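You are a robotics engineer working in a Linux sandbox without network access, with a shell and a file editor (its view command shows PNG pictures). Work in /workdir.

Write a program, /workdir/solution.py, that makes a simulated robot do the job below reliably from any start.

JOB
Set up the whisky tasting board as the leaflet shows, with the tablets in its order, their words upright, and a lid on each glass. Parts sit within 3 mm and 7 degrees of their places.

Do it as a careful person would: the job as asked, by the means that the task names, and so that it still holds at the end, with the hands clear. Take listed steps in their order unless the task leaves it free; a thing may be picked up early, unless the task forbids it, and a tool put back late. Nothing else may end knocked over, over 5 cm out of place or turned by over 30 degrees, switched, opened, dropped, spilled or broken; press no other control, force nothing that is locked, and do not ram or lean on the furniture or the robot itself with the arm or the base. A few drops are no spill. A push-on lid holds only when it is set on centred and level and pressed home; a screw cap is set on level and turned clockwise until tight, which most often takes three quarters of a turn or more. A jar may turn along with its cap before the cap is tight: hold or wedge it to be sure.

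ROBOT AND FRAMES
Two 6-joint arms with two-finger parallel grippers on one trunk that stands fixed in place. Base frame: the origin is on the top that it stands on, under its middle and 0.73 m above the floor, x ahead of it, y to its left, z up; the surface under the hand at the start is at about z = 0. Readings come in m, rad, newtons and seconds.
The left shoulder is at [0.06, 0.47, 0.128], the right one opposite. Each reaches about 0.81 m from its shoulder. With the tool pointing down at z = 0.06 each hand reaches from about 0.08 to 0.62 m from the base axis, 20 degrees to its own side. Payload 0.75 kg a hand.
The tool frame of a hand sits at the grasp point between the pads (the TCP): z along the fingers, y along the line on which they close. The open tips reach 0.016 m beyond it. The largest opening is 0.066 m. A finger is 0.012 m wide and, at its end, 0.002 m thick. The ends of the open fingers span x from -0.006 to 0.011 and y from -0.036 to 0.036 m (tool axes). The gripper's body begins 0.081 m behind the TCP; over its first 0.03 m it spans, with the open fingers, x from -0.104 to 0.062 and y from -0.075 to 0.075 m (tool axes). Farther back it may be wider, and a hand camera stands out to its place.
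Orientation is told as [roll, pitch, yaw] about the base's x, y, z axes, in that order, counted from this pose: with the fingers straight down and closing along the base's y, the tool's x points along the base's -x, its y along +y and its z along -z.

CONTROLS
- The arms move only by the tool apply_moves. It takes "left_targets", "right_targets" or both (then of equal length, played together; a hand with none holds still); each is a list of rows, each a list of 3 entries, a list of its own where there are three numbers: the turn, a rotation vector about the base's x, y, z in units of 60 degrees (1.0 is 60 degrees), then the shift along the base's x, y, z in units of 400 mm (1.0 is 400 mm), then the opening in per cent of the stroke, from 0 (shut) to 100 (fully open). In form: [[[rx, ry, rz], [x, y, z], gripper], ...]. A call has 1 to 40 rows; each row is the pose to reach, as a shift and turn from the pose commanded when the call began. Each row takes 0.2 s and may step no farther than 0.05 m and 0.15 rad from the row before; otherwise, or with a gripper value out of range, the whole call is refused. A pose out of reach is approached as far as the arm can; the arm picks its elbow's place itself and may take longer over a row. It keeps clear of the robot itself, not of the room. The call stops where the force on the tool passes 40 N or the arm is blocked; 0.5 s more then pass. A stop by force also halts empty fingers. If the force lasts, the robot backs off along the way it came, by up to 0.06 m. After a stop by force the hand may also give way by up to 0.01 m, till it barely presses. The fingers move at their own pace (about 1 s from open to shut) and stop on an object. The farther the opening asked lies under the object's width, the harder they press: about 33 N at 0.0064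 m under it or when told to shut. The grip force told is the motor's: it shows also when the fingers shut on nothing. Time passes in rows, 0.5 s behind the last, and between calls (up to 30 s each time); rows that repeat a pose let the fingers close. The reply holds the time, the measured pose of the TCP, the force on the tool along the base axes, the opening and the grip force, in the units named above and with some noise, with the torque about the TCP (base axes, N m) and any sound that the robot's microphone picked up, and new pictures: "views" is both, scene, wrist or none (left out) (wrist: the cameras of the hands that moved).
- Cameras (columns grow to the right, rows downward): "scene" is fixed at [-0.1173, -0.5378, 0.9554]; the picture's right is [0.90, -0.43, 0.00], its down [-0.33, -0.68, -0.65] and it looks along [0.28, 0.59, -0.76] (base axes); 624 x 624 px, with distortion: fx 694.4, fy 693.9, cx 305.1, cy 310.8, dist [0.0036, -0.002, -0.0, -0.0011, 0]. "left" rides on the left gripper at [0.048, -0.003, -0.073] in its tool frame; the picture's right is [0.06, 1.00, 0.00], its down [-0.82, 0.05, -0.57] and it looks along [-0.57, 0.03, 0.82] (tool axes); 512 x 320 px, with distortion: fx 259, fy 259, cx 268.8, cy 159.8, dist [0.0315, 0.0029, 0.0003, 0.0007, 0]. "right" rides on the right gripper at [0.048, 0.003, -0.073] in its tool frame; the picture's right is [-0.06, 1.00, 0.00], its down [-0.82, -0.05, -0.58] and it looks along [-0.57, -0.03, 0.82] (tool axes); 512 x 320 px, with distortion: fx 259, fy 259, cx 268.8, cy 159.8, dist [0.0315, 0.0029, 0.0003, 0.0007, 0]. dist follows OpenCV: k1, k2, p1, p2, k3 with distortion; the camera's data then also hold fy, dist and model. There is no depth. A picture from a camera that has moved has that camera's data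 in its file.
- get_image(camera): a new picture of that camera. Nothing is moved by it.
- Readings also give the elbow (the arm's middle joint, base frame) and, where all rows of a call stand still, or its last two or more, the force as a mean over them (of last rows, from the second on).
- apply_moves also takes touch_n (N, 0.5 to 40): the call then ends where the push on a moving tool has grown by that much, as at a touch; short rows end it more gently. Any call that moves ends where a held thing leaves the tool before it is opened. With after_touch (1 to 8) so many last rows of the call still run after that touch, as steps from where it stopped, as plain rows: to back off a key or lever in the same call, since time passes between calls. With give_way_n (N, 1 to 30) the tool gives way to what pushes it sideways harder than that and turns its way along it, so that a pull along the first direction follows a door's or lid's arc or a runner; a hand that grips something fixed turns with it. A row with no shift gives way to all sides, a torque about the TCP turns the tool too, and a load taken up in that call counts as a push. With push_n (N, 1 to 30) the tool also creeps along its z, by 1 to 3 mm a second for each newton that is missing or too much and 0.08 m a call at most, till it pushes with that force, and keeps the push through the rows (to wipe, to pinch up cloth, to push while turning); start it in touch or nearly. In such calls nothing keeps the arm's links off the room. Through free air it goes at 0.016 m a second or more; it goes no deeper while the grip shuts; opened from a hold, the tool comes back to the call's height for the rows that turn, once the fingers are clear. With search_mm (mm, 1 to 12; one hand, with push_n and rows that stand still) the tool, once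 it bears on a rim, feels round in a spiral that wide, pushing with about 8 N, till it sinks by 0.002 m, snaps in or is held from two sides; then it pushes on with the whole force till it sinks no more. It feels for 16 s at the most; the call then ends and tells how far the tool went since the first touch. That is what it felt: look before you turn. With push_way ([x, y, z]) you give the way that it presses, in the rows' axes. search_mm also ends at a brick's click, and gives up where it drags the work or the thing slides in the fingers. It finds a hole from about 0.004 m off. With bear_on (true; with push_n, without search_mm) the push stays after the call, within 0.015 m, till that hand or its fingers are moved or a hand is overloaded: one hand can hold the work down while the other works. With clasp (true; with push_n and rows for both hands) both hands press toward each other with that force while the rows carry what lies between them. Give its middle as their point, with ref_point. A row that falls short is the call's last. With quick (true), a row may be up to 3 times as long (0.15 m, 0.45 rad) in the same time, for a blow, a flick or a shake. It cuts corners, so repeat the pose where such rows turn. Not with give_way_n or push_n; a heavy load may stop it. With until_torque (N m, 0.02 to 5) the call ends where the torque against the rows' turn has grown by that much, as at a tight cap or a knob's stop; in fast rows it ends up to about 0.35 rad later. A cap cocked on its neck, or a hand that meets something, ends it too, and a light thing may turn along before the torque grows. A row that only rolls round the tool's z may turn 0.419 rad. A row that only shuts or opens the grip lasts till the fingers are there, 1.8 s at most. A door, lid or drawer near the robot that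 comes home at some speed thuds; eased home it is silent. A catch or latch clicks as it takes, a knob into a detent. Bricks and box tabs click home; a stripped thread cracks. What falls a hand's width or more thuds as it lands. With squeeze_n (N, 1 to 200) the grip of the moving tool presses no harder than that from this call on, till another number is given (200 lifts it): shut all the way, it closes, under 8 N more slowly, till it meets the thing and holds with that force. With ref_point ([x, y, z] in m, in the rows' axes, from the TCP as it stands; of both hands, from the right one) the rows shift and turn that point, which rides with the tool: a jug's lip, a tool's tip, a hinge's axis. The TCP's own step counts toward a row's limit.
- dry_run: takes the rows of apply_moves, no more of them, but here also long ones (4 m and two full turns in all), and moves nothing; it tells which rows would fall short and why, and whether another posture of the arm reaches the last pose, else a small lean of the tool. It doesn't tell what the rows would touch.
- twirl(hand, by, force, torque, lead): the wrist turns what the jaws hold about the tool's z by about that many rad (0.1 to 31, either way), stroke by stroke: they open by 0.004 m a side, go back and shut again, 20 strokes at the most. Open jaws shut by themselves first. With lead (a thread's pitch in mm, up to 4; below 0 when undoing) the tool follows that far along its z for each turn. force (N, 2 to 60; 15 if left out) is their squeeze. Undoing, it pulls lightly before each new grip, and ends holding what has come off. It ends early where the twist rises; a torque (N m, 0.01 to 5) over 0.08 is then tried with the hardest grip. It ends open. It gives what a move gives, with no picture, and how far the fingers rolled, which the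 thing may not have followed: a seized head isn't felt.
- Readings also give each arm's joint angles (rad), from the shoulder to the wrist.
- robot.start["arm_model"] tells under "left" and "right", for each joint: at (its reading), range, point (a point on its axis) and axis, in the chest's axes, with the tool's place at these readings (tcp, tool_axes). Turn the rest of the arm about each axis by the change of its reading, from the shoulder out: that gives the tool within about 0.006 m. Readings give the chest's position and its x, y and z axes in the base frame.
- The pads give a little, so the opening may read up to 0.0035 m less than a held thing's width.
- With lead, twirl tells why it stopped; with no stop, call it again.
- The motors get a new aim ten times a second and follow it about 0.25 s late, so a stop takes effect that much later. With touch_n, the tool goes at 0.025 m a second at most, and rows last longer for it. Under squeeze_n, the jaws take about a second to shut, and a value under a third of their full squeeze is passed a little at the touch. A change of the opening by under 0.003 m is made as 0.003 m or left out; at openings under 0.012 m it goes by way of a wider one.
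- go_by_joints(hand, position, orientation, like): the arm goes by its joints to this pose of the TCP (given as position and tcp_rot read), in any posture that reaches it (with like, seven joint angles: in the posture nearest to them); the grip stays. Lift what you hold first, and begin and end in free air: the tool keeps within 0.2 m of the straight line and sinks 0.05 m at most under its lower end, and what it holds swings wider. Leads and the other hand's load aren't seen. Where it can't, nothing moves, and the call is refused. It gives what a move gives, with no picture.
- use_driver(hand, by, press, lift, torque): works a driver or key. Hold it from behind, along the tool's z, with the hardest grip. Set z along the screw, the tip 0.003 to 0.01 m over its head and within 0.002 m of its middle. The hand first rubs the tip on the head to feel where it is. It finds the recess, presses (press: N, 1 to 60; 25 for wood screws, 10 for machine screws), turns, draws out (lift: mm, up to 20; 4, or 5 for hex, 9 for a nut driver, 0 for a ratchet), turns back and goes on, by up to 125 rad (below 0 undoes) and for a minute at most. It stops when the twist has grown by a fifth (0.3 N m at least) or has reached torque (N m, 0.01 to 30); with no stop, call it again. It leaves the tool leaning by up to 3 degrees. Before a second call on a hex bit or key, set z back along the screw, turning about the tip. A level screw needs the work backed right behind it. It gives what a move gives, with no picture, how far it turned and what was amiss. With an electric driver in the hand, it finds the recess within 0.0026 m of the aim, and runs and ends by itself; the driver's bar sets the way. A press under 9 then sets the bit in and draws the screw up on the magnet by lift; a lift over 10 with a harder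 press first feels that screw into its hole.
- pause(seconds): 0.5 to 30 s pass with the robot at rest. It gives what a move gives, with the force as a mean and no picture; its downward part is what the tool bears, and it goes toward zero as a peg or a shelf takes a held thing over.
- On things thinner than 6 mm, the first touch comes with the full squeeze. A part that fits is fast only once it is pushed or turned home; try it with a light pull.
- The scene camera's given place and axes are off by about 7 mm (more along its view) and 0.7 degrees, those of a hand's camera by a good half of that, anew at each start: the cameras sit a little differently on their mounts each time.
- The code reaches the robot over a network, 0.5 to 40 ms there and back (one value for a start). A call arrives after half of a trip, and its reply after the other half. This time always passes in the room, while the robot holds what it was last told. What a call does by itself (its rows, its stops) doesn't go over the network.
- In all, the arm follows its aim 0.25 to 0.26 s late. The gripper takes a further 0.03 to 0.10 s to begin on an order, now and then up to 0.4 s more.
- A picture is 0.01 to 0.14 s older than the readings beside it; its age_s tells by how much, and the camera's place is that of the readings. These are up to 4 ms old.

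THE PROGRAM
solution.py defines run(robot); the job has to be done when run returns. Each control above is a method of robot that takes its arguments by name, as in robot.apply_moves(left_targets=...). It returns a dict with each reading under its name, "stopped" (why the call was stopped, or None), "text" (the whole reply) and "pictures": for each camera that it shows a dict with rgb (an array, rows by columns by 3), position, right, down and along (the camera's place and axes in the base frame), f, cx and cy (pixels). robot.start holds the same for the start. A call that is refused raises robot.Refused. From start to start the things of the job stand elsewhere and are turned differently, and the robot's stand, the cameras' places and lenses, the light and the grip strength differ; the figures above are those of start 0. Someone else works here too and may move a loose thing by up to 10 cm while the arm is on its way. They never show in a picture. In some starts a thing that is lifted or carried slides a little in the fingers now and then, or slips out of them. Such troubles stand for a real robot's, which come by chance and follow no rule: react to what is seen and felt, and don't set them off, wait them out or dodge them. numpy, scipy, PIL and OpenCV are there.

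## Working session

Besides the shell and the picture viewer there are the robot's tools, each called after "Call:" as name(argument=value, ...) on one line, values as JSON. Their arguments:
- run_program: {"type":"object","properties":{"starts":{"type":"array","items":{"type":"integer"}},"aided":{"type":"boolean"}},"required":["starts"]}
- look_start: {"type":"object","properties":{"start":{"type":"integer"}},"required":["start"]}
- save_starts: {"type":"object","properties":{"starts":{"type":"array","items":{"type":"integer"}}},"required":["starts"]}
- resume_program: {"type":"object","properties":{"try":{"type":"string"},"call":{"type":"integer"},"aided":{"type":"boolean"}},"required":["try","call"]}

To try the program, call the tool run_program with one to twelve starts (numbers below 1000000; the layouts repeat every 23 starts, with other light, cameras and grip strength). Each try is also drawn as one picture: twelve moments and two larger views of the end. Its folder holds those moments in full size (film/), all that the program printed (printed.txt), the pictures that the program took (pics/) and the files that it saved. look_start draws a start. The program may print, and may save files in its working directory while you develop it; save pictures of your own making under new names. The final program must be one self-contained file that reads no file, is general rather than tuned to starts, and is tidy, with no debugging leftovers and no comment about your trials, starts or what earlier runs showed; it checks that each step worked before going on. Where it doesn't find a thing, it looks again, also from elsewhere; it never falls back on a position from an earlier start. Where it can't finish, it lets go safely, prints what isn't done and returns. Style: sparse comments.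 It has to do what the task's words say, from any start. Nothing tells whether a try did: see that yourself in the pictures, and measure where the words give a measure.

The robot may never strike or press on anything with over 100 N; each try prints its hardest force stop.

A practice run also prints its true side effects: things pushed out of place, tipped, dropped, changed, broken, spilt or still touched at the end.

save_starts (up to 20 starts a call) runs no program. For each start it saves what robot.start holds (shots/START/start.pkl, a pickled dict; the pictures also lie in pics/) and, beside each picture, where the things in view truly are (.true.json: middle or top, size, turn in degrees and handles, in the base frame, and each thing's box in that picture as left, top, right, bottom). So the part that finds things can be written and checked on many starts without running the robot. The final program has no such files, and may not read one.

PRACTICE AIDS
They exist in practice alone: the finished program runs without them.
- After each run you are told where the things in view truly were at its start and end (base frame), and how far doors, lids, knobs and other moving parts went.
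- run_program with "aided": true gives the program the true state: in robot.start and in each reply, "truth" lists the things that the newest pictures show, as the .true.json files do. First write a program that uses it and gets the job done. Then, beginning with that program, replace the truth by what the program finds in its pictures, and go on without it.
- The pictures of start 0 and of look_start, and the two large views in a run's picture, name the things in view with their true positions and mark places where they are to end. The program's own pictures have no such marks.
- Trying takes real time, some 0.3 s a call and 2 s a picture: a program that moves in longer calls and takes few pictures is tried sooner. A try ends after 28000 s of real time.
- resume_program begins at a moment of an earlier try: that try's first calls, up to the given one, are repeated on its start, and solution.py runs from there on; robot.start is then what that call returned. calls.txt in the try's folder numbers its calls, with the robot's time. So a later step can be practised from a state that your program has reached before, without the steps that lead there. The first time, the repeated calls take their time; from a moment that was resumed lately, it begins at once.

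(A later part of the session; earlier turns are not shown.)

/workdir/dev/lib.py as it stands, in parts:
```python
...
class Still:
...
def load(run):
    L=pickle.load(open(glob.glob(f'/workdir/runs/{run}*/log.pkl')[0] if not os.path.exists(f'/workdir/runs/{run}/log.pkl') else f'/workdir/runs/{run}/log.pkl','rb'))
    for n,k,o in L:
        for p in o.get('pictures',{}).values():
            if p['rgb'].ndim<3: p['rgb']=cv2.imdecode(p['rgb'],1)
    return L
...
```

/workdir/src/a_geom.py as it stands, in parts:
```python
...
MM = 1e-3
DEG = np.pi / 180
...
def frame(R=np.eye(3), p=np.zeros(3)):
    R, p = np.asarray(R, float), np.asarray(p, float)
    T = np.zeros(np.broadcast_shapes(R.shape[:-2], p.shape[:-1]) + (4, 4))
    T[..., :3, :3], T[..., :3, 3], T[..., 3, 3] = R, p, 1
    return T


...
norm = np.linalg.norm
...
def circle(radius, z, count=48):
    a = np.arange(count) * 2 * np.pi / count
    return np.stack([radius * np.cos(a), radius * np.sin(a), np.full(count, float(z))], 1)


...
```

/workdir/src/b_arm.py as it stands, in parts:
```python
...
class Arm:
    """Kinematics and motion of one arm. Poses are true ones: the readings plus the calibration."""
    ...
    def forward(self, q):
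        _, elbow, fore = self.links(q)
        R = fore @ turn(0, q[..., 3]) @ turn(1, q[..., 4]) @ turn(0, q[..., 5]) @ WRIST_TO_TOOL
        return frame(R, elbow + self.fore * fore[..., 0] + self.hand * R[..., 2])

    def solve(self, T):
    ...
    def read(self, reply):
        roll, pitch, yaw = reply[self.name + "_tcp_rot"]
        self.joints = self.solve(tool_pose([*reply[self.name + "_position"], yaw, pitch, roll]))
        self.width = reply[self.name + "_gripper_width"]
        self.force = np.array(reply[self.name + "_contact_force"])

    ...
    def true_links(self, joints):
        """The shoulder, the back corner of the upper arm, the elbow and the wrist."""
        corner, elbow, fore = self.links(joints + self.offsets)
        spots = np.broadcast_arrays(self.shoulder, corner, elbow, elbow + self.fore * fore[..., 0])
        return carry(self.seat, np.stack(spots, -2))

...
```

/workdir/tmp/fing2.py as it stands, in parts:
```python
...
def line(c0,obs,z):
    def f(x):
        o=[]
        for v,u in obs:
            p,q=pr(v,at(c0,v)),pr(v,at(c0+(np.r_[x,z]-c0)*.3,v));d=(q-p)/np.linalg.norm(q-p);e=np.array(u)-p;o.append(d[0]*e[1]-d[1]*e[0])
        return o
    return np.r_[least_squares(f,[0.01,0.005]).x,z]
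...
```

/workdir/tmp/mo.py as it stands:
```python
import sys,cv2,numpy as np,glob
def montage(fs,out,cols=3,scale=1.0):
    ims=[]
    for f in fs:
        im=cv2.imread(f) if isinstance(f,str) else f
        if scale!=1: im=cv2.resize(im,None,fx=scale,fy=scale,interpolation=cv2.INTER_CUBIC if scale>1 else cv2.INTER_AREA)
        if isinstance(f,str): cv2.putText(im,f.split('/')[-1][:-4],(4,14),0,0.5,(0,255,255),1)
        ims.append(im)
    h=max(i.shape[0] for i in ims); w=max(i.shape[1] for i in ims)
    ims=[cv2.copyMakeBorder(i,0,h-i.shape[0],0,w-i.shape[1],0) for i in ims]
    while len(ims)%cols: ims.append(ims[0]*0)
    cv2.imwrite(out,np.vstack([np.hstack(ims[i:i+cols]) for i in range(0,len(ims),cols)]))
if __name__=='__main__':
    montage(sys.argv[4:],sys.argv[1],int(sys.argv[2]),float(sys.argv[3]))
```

View /workdir/tmp/a.png

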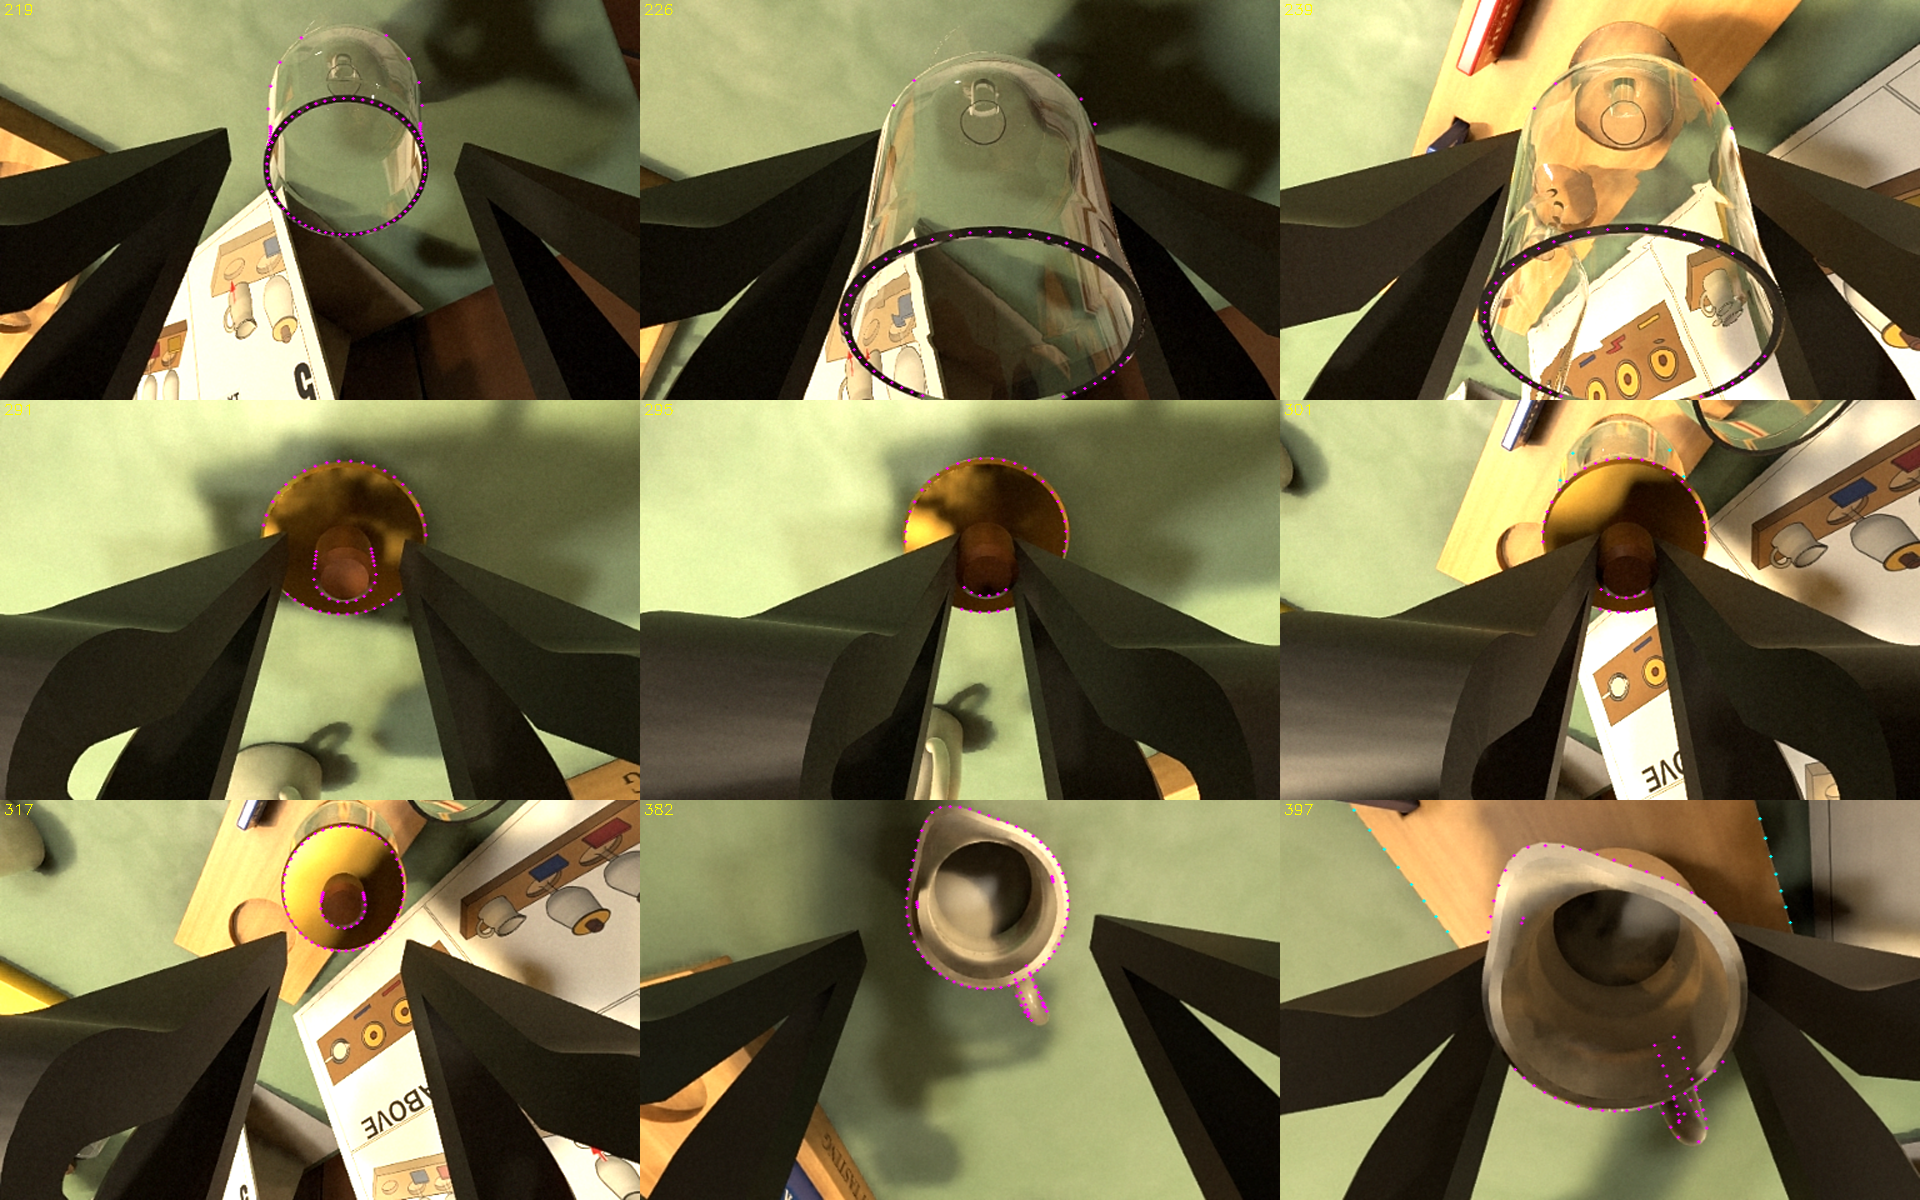

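```bash
cd /workdir && cat > dev/joints.py <<'E'
# (commanded joints, measured joints) after every call of a run
def joint_log(run):
    L=load(run);R=Still(L[0][2]);A={h:Arm(R,h) for h in('left','right')};out={h:[] for h in A}
    for i,(n,k,o) in enumerate(L):
        if n!='apply_moves' or 'refused' in o: continue
        for h,a in A.items():
            if h+'_targets' in k:
                rows=k[h+'_targets'];q0=a.joints;c0=a.command
                C=[frame(Rotation.from_rotvec(np.array(r)*60*DEG).as_matrix()@c0[:3,:3],c0[:3,3]+np.array(p)*.4) for r,p,g in rows]
                a.read(o);a.command=a.forward(a.joints) if o['stopped'] else C[-1]
                out[h].append(dict(i=i,q0=q0,q=a.joints,c=a.solve(a.command),c0=a.solve(c0),path=a.solve(np.array(C)),n=len(rows),f=a.force,w=a.width,stop=bool(o['stopped']),arm=a))
    return out
def scatter(series,size=(600,330),title=''):
    im=np.full((size[1],size[0],3),255,np.uint8);P=np.vstack([np.c_[x,y] for x,y,_ in series if len(x)]);lo,hi=np.percentile(P,[0,100],axis=0);lo[1],hi[1]=np.percentile(P[:,1],[1,99]);m=(hi-lo)*.08+1e-9;lo-=m;hi+=m
    f=lambda p:(int((p[0]-lo[0])/(hi[0]-lo[0])*size[0]),int((hi[1]-p[1])/(hi[1]-lo[1])*size[1]))
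    for ax in(0,1):
        st=10**np.floor(np.log10((hi-lo)[ax]/3));st*=(5 if (hi-lo)[ax]/st>20 else 2 if (hi-lo)[ax]/st>10 else 1)
        for t in np.arange(np.ceil(lo[ax]/st),hi[ax]/st)*st:
            a,b=lo.copy(),hi.copy();a[ax]=b[ax]=t;cv2.line(im,f(a),f(b),(215,)*3);cv2.putText(im,'%g'%round(t,4),(f(a)[0]+2,f(a)[1]-3),0,.38,(0,0,0))
    for x,y,c in series:
        for p in zip(x,y): cv2.circle(im,f(p),2,c,-1)
    cv2.putText(im,title,(40,14),0,.5,(0,0,0));cv2.rectangle(im,(0,0),(size[0]-1,size[1]-1),0);return im
E
cat > tmp/j1.py <<'E'
exec(open('dev/lib.py').read());exec(open('dev/joints.py').read())
J=joint_log('011_start0')['left'];a=J[0]['arm']
J=[j for j in J if not j['stop']]
q=np.array([j['q'] for j in J]);lead=(np.array([j['c'] for j in J])-q)/DEG;dq=(q-np.array([j['q0'] for j in J]))/DEG;n=np.array([j['n'] for j in J])
last=np.array([j['path'][-1]-(j['path'][-3] if j['n']>2 else j['c0']) for j in J])/DEG
ln=a.true_links(q);T=a.forward(q);rad=lambda p:norm(p[:,:2]-a.shoulder[:2],axis=1)
hand=T[:,:3,3]-.1*T[:,:3,2]
X_=[rad(hand),rad(hand),rad(hand)-rad(ln[:,2]),q[:,3]/DEG,rad(hand)-rad(ln[:,3]),q[:,5]/DEG]
ims=[]
for k in range(6):
    s=n<=1;up=(dq[:,k]>.04);dn=(dq[:,k]<-.04);bu=~s&(last[:,k]>.1);bd=~s&(last[:,k]<-.1)
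    ims.append(scatter([(X_[k][m],lead[m,k],c) for m,c in((s&~up&~dn,(200,200,200)),(s&up,(0,0,255)),(s&dn,(255,0,0)),(bu,(0,160,255)),(bd,(0,170,0)))],title='joint %d lead'%k))
montage(ims,'tmp/a.png',3)
E
python3 tmp/j1.py
```

```text
(no output)
```

View /workdir/tmp/a.png

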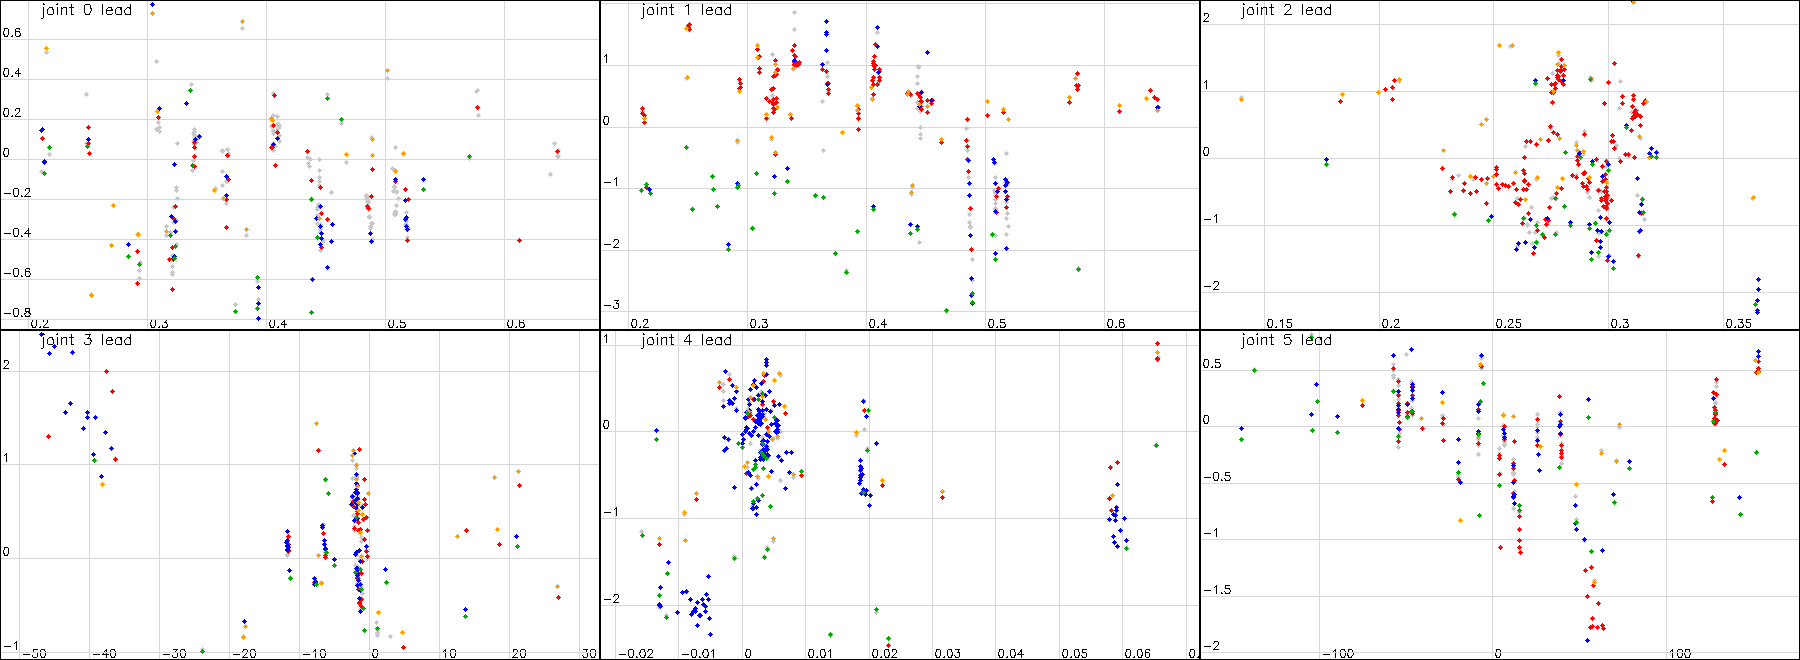

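```bash
cd /workdir && cat > tmp/j2.py <<'E'
exec(open('dev/lib.py').read());exec(open('dev/joints.py').read())
L=load('011_start0');J=joint_log('011_start0')['left'];a=J[0]['arm']
q=np.array([j['q'] for j in J]);lead=(np.array([j['c'] for j in J])-q)/DEG;I=np.array([j['i'] for j in J]);dq=(q-np.array([j['q0'] for j in J]))/DEG;n=np.array([j['n'] for j in J])
def jac(q):
    T=a.forward(q);return np.array([np.r_[Rotation.from_matrix(U[:3,:3]@T[:3,:3].T).as_rotvec(),(U-T)[:3,3]]/1e-5 for U in a.forward(q+1e-5*np.eye(6))])
tau=np.array([jac(j['q'])@np.r_[L[j['i']][2]['left_moment'],j['f']] for j in J])
ims=[]
for k in range(6):
    s=n<=1;up=(dq[:,k]>.04);dn=(dq[:,k]<-.04)
    ims.append(scatter([(I[m],tau[m,k],c) for m,c in((s&~up&~dn,(200,200,200)),(s&up,(0,0,255)),(s&dn,(255,0,0)),(~s,(0,170,0)))],title='joint %d torque vs call'%k))
for k in (0,1,2):
    ims.append(scatter([(lead[m,k],tau[m,k],c) for m,c in(((I<100),(0,0,255)),((I>=100)&(I<200),(0,160,255)),((I>=200)&(I<300),(0,170,0)),(I>=300,(255,0,0)))],title='joint %d torque vs lead'%k))
montage(ims,'tmp/a.png',3)
for j,l,t in list(zip(J,lead,tau)):
    if 83<=j['i']<=102: print(j['i'],(j['q']-j['q0'])/DEG,l,t,np.array(L[j['i']][2]['left_joint angles'])[[0,1,3]]/DEG-j['q'][:3]/DEG)
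E
python3 tmp/j2.py
```

```text
83 [-0.03  0.03 -0.02  0.   -0.01 -0.03] [-0.    0.93 -1.24 -0.15  0.24  0.16] [0.1  0.49 2.05 0.15 1.03 0.02] [79.45  0.02  0.06]
84 [ 0.05  0.39  0.04 -0.01 -0.35  0.07] [ 0.02  1.32 -1.42 -0.07  0.24  0.28] [0.04 0.43 1.54 0.1  0.91 0.01] [79.39  0.02  0.01]
85 [-0.03  1.06 -0.13 -0.05 -0.19  0.16] [ 0.08  1.   -1.25  0.05 -0.11  0.25] [-0.05  0.29  1.98 -0.04  1.25 -0.02] [79.43  0.06 -0.03]
86 [ 0.03  0.09  0.01  0.24 -0.86  0.16] [ 0.11  1.02 -1.   -0.1   0.09  0.11] [-0.01 -0.31  0.64 -0.08  0.67 -0.05] [79.4   0.08 -0.03]
87 [ 0.01  0.01 -0.02 -0.    0.    0.01] [ 0.1   1.01 -0.98 -0.1   0.09  0.1 ] [0.01 0.11 1.02 0.03 0.71 0.02] [79.39  0.06 -0.02]
88 [-0.04  0.12  0.11  0.07 -0.76 -0.17] [ 0.12  1.04 -0.39 -0.17 -0.01  0.25] [ 0.17 -0.94 -1.11  0.03 -0.19 -0.01] [79.43  0.06  0.04]
89 [-0.04 -0.06  1.34 -0.02 -1.2  -0.11] [ 0.12  1.08 -0.62 -0.16  0.1   0.34] [ 0.29 -0.97 -1.14  0.11 -0.19  0.02] [79.58  0.12 -0.09]
90 [-0.02  0.02  0.22  0.05 -0.28 -0.04] [ 0.14  1.15 -0.69 -0.21  0.14  0.38] [ 0.27 -0.71 -0.91  0.12 -0.12  0.01] [79.6   0.1  -0.02]
91 [ 0.07  0.12 -0.   -0.06 -0.08  0.1 ] [ 0.06  1.16 -0.6  -0.15  0.    0.27] [ 0.27 -0.67 -0.59  0.07  0.05 -0.03] [79.53  0.04 -0.02]
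92 [0. 0. 0. 0. 0. 0.] [ 0.06  1.16 -0.6  -0.15  0.    0.27] [ 0.04 -0.88 -0.58 -0.03  0.15 -0.02] [79.53  0.04 -0.02]
93 [-0.02  0.27  0.08 -0.05 -0.47  0.03] [ 0.06  1.15 -0.46 -0.1  -0.    0.23] [ 0.14 -0.82 -1.1   0.01 -0.23  0.  ] [79.55  0.11  0.01]
94 [-0.04  0.29  0.21  0.09 -0.58 -0.08] [ 0.1   1.06 -0.37 -0.2   0.07  0.32] [ 0.2  -1.69 -1.98 -0.01 -0.36 -0.03] [79.59 -0.    0.03]
95 [-0.02  0.22  0.39  0.09 -0.52 -0.06] [ 0.11  1.02 -0.42 -0.29  0.08  0.37] [ 0.12 -0.84 -0.85  0.05 -0.07  0.01] [79.61  0.01  0.04]
96 [ 0.02  0.2   0.23 -0.01 -0.43  0.03] [ 0.07  1.05 -0.4  -0.28  0.03  0.32] [-0.11 -0.82 -1.01 -0.05 -0.13  0.02] [79.6   0.09 -0.02]
97 [-0.04  0.3   0.21 -0.01 -0.52 -0.02] [ 0.08  1.01 -0.39 -0.27  0.06  0.32] [-0.11 -0.58 -0.72 -0.04 -0.07  0.01] [79.63 -0.04 -0.  ]
98 [-0.02  0.26  0.29 -0.01 -0.56 -0.  ] [ 0.09  1.   -0.45 -0.26  0.13  0.32] [ 0.04 -1.03 -1.35  0.06 -0.3   0.03] [79.65  0.04 -0.01]
99 [-0.04  0.22  0.14 -0.01 -0.36 -0.03] [ 0.13  1.06 -0.39 -0.26  0.01  0.35] [-0.2  -1.92 -1.92 -0.09 -0.16  0.01] [79.69 -0.01 -0.04]
100 [-0.01  0.02  0.05  0.05 -0.19 -0.03] [ 0.15  1.32 -0.24 -0.32 -0.28  0.4 ] [ 0.19 -3.45 -2.35  0.11  0.39 -0.02] [79.7   0.09 -0.03]
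101 [ 0.07  0.02  0.12 -0.05 -0.43  0.05] [ 0.08  1.58 -0.16 -0.28 -0.33  0.36] [ 0.16 -5.37 -3.59  0.05  0.41 -0.04] [79.63  0.07  0.07]
102 [ 0.12  0.01  0.17  0.   -0.58  0.08] [-0.04  1.86 -0.14 -0.28 -0.23  0.28] [ 0.29 -6.21 -4.14  0.11  0.39 -0.01] [79.4   0.05  0.08]
```

View /workdir/tmp/a.png

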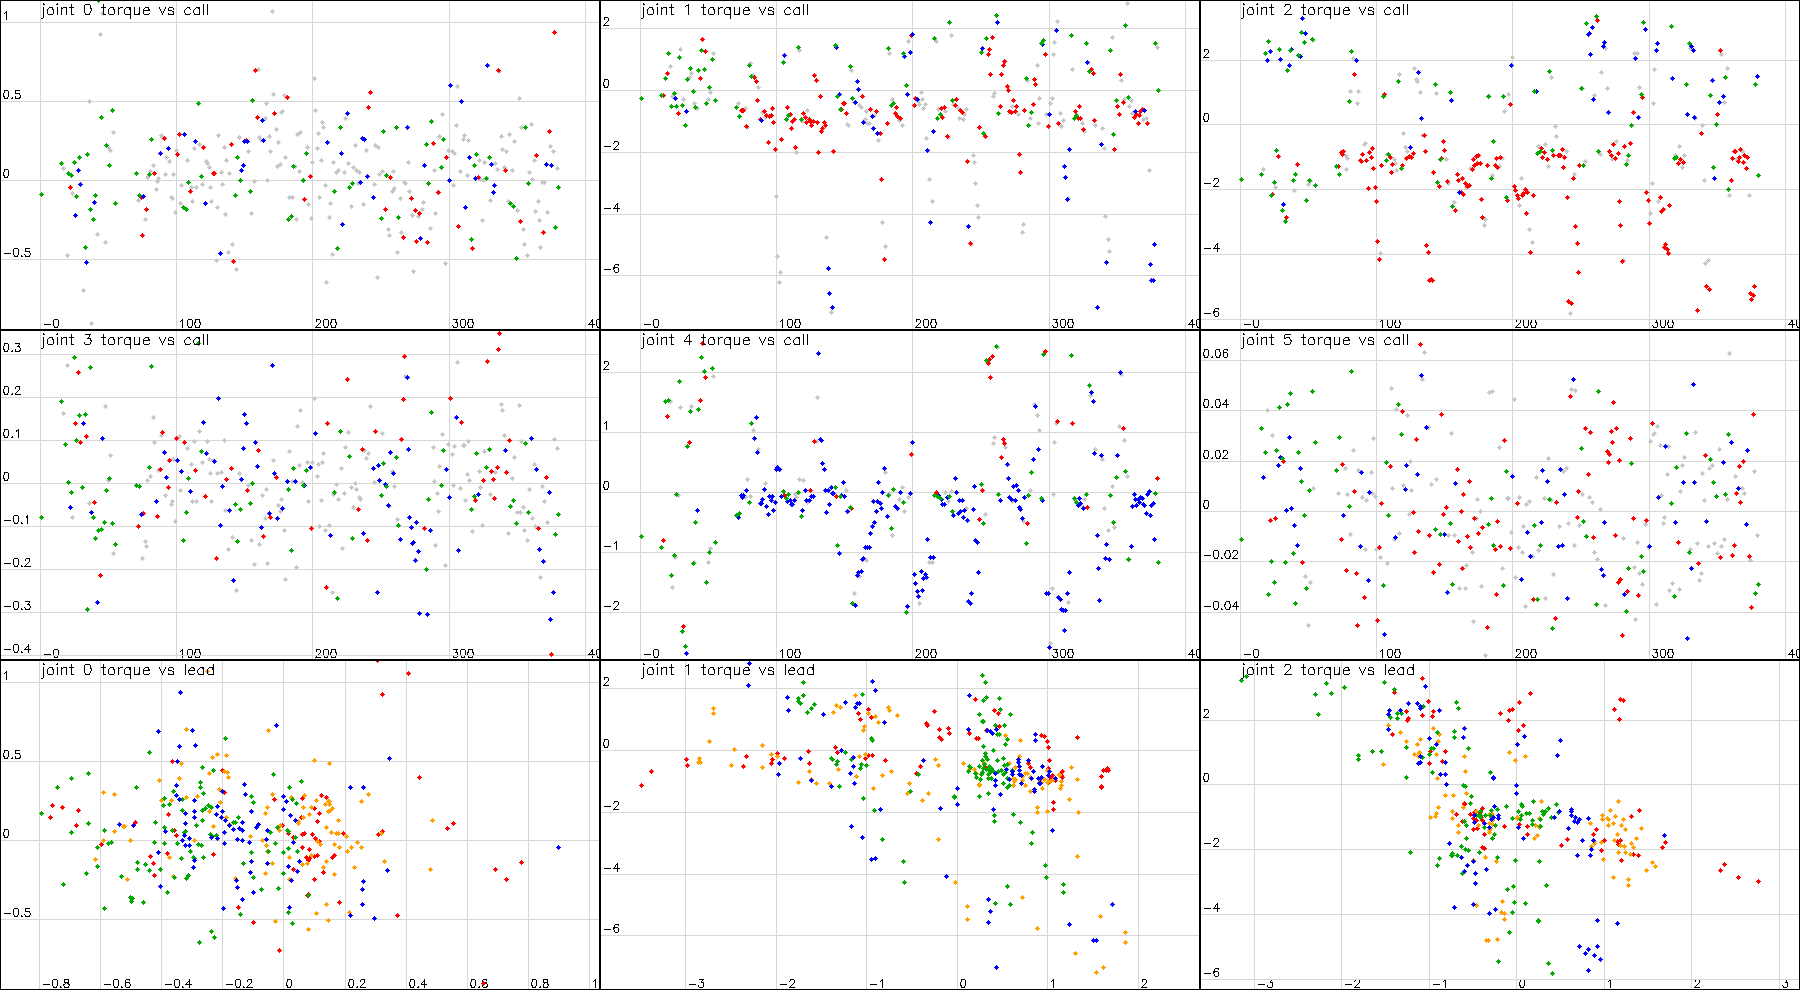

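```bash
cd /workdir && sed -n '/^196 board/,/^213/p;/^230 board/,/^238/p;/^297 refit/,/^313/p;/^393 board/,/^397 in/p' runs/011_start0/notes.txt | grep -v "in hand" | cut -c1-100; cat exp/servo.py; python3 - <<'E'
exec(open('dev/lib.py').read());exec(open('dev/joints.py').read())
J=joint_log('011_start0')['right']
for j in J:
    if 391<=j['i']<=405: print(j['i'],j['n'],'dc',(j['c']-j['c0'])/DEG,'dq',(j['q']-j['q0'])/DEG,'lead',(j['c']-j['q'])/DEG,j['f'])
print(J[-2]['q']/DEG)
E
```

```text
196 board 1.00 51 [-0.1  0.   0.2  2.9 -2.  -0. ] 
197   lower 22.00 [ 0.3  0.2  0.  -3.1  1.6 16.5] [-0.4  0.  -3.4]
198   lower 19.00 [-0.1  0.3  0.1 -2.   1.7 16.3] [ 0.5 -0.5 -2.2]
199   lower 16.00 [-0.2 -0.   0.  -0.2  0.6 18.3] [-2.7  2.2 -3.6]
200 board 0.98 54 [-0.1  0.   0.2  2.9 -1.8  0.2] 
201   lower 13.00 [-0.7 -0.6  0.1  2.2 -2.1 17.6] [ 6.  -4.5  1. ]
202   lower 11.00 [-0.5 -0.3  0.1  0.4 -0.3  8. ] [ 6.3 -5.6  0.5]
203   lower 9.00 [-0.5 -0.3  0.1 -0.   0.3  7. ] [ 6.4 -6.3  0.5]
204   lower 8.00 [-0.5 -0.3  0.1  0.   0.2  5.8] [ 6.6 -6.3  0.5]
206   down [-0.6 -0.4  0.2  0.5 -0.2  5.7] [ 5.1 -5.2  0.1]
207   down [-0.6 -0.4  0.2  0.3  0.1  2.9] [ 6.5 -6.   0.4]
208   down [-0.7 -0.6  0.1  0.9 -0.4  1.4] [ 5.8 -5.3  1. ]
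209   down [-0.7 -0.6  0.1  0.6 -0.3 -0.3] [ 5.1 -5.7  0.8]
210   down [-0.7 -0.7  0.1  0.7 -0.  -2.7] [ 4.7 -6.9  3. ]
211   down [-0.8 -1.   0.1  1.1 -1.4 -3.2] [ 3.1 -2.7  3.7]
212   down [-0.8 -1.   0.1  1.1 -1.4 -3.2] [ 4.3 -5.3  5.7]
213   down [-1.  -1.1  0.2  1.2 -1.6 -3.2] [ 4.1 -4.9  8.5]
230 board 1.00 21 [ 0.  -0.   0.2  2.   0.4 -0. ] 
231   lower 22.00 [-0.2  0.2 -0.1 -2.2 -0.1 22.5] [-0.4  0.9  1.2]
232   lower 19.00 [-0.2  0.2 -0.4 -1.  -1.2 18. ] [ 0.7 -0.4  1. ]
233   lower 16.00 [ 0.1 -0.4 -0.4  2.2  0.2 17.4] [ 1.7 -1.6  1.5]
234 board 1.00 21 [-0.   0.   0.1  2.4 -1.7 -0.1] 
235   lower 13.00 [-0.  -0.5 -0.3  0.8  1.4 14. ] [ 1.6 -1.4  1.6]
236   lower 11.00 [ 0.1 -0.6 -0.3  1.2 -0.1 10.4] [ 1.3 -0.4  1.8]
237   lower 9.00 [ 0.  -0.4 -0.3 -0.1  0.3  8. ] [ 1.9 -2.1  2.3]
238   lower 8.00 [-0.1 -0.5 -0.3 -0.5 -0.8  8. ] [ 1.9 -0.9  1.9]
297 refit glass 0.33 3 [ 0. -0.  0. -0. -0. -0.] 
298   lower 21.00 [ 0.4  0.5  0.1  1.3  0.  15.9] [ 6.4 -6.5  2.6]
299   lower 18.00 [ 0.5  0.6  0.1  1.5  0.1 13.9] [ 6.4 -6.4  3.3]
300   lower 15.00 [ 0.6  0.7  0.1  1.2 -0.3  5.1] [  9.3 -10.1   2.8]
301 refit glass 0.66 4 [ 0.   0.  -0.   1.8 -1.2 -0.1] 
302   lower 12.00 [ 1.3  0.5  0.  -0.7  0.9  5.5] [ 6.4 -6.3  1.5]
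303   lower 10.00 [ 1.3  0.5  0.  -0.7  1.   5.5] [ 0.   0.  -2.3]
304   lower 8.00 [ 1.3  0.5  0.  -0.7  1.   5.5] [-2.7  3.5 -3.4]
305   lower 7.00 [ 0.8  0.2  0.   0.3 -0.3  8.5] [-3.9  5.1 -4.5]
307   down [ 0.6  0.   0.2  1.4 -1.2  8.2] [ 6.1 -7.4  3.1]
308   down [ 0.7  0.1  0.1  1.1 -0.9  4.7] [ 6.7 -7.   2.4]
309   down [ 0.9  0.2  0.1  0.8 -0.8  0.4] [ 7.9 -7.1  3.2]
310   down [ 0.9  0.2  0.1  1.  -1.1 -2.8] [ 7.6 -7.5  2.8]
311   down [ 0.6  0.   0.1  0.2 -0.3 -3.2] [ 8.5 -8.4  5.6]
312   down [ 0.5 -0.1  0.1  0.  -0.6 -3.6] [ 6.9 -7.9  6.3]
313   down [ 0.4 -0.3  0.1  0.4 -0.8 -3.8] [ 6.4 -6.8  7.7]
393 board 0.83 19 [-0.   0.   0.1  2.2  1.8  0.3] 
394   lower 22.00 [-0.2  0.7 -0.   1.6 -0.8 18.3] [-1.8 -3.2 -0.2]
395   lower 19.00 [-0.4  0.1 -0.5  2.  -0.7 13.6] [5.1 6.1 0.9]
396   lower 16.00 [-0.5  0.2 -0.3  0.9 -0.8  8.9] [5.8 7.3 0.7]
def run(robot):
    import pickle
    a=Arm(robot,'left');rng=np.random.default_rng(0);rec=[]
    p=robot.start['left_position'];o=robot.go_by_joints(hand='left',position=[0.33,0.28,0.25],orientation=[0,0,0]);a.read(o);a.command=tool_pose([0.33,0.28,0.25,0,0,0])
    for trial in range(8):
        s=np.array([rng.uniform(.3,.4),rng.uniform(.05,.28),0.08,rng.uniform(-100,0)*DEG,0,0]);tip=np.array([0,0,0.05,1])
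        for mode in range(3):
            hi=s+[rng.uniform(-.03,.03),rng.uniform(-.03,.03),0.07,0,0,0]
            a.send([tool_pose(x) for x in np.linspace(a.state_of(a.command),hi,10)[1:]])
            a.send([tool_pose(x) for x in np.linspace(hi,s+[0,0,.035,0,0,0],5)[1:]]);a.bias=SAG.copy()
            for k in range(12):
                G=tool_pose(s+[0,0,.033-k*.003,0,0,0]);q0=a.joints;qs=a.solve(G)
                if mode==0:
                    e=(G@tip-a.pose@tip)[:3];C=shift(e*[.7,.7,.8])@a.command
                else:
                    qc=a.solve(a.command);d=qs-q0
                    want=qs+a.bias+DEAD_BAND*np.clip(d/(0.12*DEG),-1,1)
                    C=a.forward(want)
                a.send([C] if mode!=2 else [twist(untwist(inverse(a.command)@C)*t) if 0 else a.command@twist(untwist(inverse(a.command)@C)*t) for t in(.5,.85,1)])
                lag=a.solve(a.command)-a.joints;mv=a.joints-q0
                a.bias+=0.6*(abs(mv)>0.08*DEG)*(lag-np.sign(mv)*DEAD_BAND-a.bias);a.bias=np.clip(a.bias,lag-DEAD_BAND,lag+DEAD_BAND)
                rec.append((trial,mode,k,(a.pose@tip-G@tip)[:3],a.joints-qs,lag,mv))
    pickle.dump(rec,open('rec.pkl','wb'))
391 1 dc [0. 0. 0. 0. 0. 0.] dq [-0.   -0.02  0.02 -0.    0.   -0.  ] lead [ 0.34 -2.69  0.2  -0.11 -0.56  0.48] [-0.9 -0.9 -5.4]
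392 32 dc [-16.4   20.98 -36.95   8.93  -0.48 175.17] dq [-16.1   19.77 -38.22   8.8    0.43 174.78] lead [ 0.03 -1.47  1.47  0.01 -1.47  0.87] [ -9.6 -10.8  -2.6]
393 1 dc [0. 0. 0. 0. 0. 0.] dq [-0.    0.05 -0.08 -0.    0.03  0.  ] lead [ 0.04 -1.52  1.55  0.01 -1.5   0.87] [ -8.9 -10.9  -3.3]
394 1 dc [ 0.27 -0.66  1.36 -0.53 -1.31  0.82] dq [ 0.05  0.    0.03 -0.35 -0.28  1.  ] lead [ 0.26 -2.18  2.88 -0.16 -2.53  0.7 ] [-1.8 -3.2 -0.2]
395 1 dc [ 0.24 -0.66  1.35 -0.29 -1.13  0.13] dq [ 0.25 -0.17  1.2  -0.66 -1.3   0.59] lead [ 0.25 -2.67  3.03  0.21 -2.37  0.23] [5.1 6.1 0.9]
396 1 dc [ 0.07 -0.47  1.02  0.19 -0.79 -0.33] dq [ 0.05  0.02  0.85  0.1  -0.75 -0.22] lead [ 0.27 -3.16  3.2   0.3  -2.4   0.11] [5.8 7.3 0.7]
397 1 dc [0. 0. 0. 0. 0. 0.] dq [ 0.    0.    0.02  0.   -0.02 -0.  ] lead [ 0.27 -3.16  3.18  0.3  -2.39  0.12] [5.3 7.3 0.6]
398 1 dc [-0.01 -0.16  0.4   0.01 -0.24 -0.04] dq [ 0.04 -0.04  0.81 -0.06 -0.42 -0.01] lead [ 0.22 -3.29  2.78  0.37 -2.21  0.1 ] [7.8 8.  2.4]
399 1 dc [-0.02  0.27 -0.4  -0.    0.14 -0.  ] dq [-0.01  0.02 -0.04  0.    0.02 -0.01] lead [ 0.21 -3.04  2.41  0.37 -2.09  0.1 ] [ 5.6  6.4 -0.6]
400 1 dc [-0.01  0.25 -0.38 -0.    0.13  0.  ] dq [ 0.01  0.03 -0.05 -0.    0.02  0.01] lead [ 0.19 -2.82  2.08  0.37 -1.98  0.09] [-0.5 -1.9 -1.2]
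401 1 dc [-0.01  0.23 -0.35 -0.    0.11 -0.01] dq [ 0.04  0.03 -0.4  -0.1   0.05  0.09] lead [ 0.13 -2.61  2.13  0.46 -1.92 -0.  ] [-5.  -7.  -2.4]
402 1 dc [0. 0. 0. 0. 0. 0.] dq [-0.03 -0.09  0.17  0.06 -0.17 -0.05] lead [ 0.16 -2.51  1.96  0.4  -1.75  0.04] [-5.8 -8.  -2.6]
403 1 dc [-0.01 -0.02  0.52  0.01 -0.5  -0.05] dq [ 0.   -0.01  0.02  0.01  0.   -0.11] lead [ 0.15 -2.53  2.47  0.4  -2.25  0.1 ] [-3.1 -4.2 -1.1]
404 1 dc [ 0.    0.06  0.36  0.01 -0.42 -0.03] dq [-0.    0.1  -0.22  0.03 -0.06 -0.  ] lead [ 0.16 -2.57  3.05  0.37 -2.61  0.07] [-0.4 -0.7  0.3]
405 1 dc [ 0.    0.06  0.36  0.01 -0.42 -0.03] dq [ 0.02 -0.03  0.05 -0.08 -0.06 -0.14] lead [ 0.14 -2.48  3.36  0.47 -2.97  0.17] [ 1.6 -0.3  3.5]
[ 51.55  48.29  40.2    5.67  86.25 149.89]
```

```bash
cd /workdir && cat > tmp/j3.py <<'E'
exec(open('dev/lib.py').read());exec(open('dev/joints.py').read())
J=joint_log('011_start0')['left'];a=J[0]['arm']
q=np.array([j['q'] for j in J]);c=np.array([j['c'] for j in J]);lead=(c-q)/DEG;I=np.array([j['i'] for j in J]);n=np.array([j['n'] for j in J])
T=a.forward(q);C=a.forward(c);W=lambda T:T[:,:3,3]-a.hand*T[:,:3,2]
d=(W(C)-W(T))/MM;r=Rotation.from_matrix(C[:,:3,:3]@T[:,:3,:3].transpose(0,2,1)).as_rotvec()/DEG
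ims=[scatter([(I[m],v[m],c) for m,c in((n<=1,(0,0,255)),(n>1,(0,150,0)))],title=t,size=(600,260)) for v,t in((d[:,0],'wrist dx'),(d[:,1],'dy'),(d[:,2],'dz'),(r[:,0],'rx'),(r[:,1],'ry'),(r[:,2],'rz'),(lead[:,0],'waist lead'),(q[:,0]/DEG,'q0'),(q[:,5]/DEG,'q5'))]
montage(ims,'tmp/a.png',3)
E
python3 tmp/j3.py
```

```text
(no output)
```

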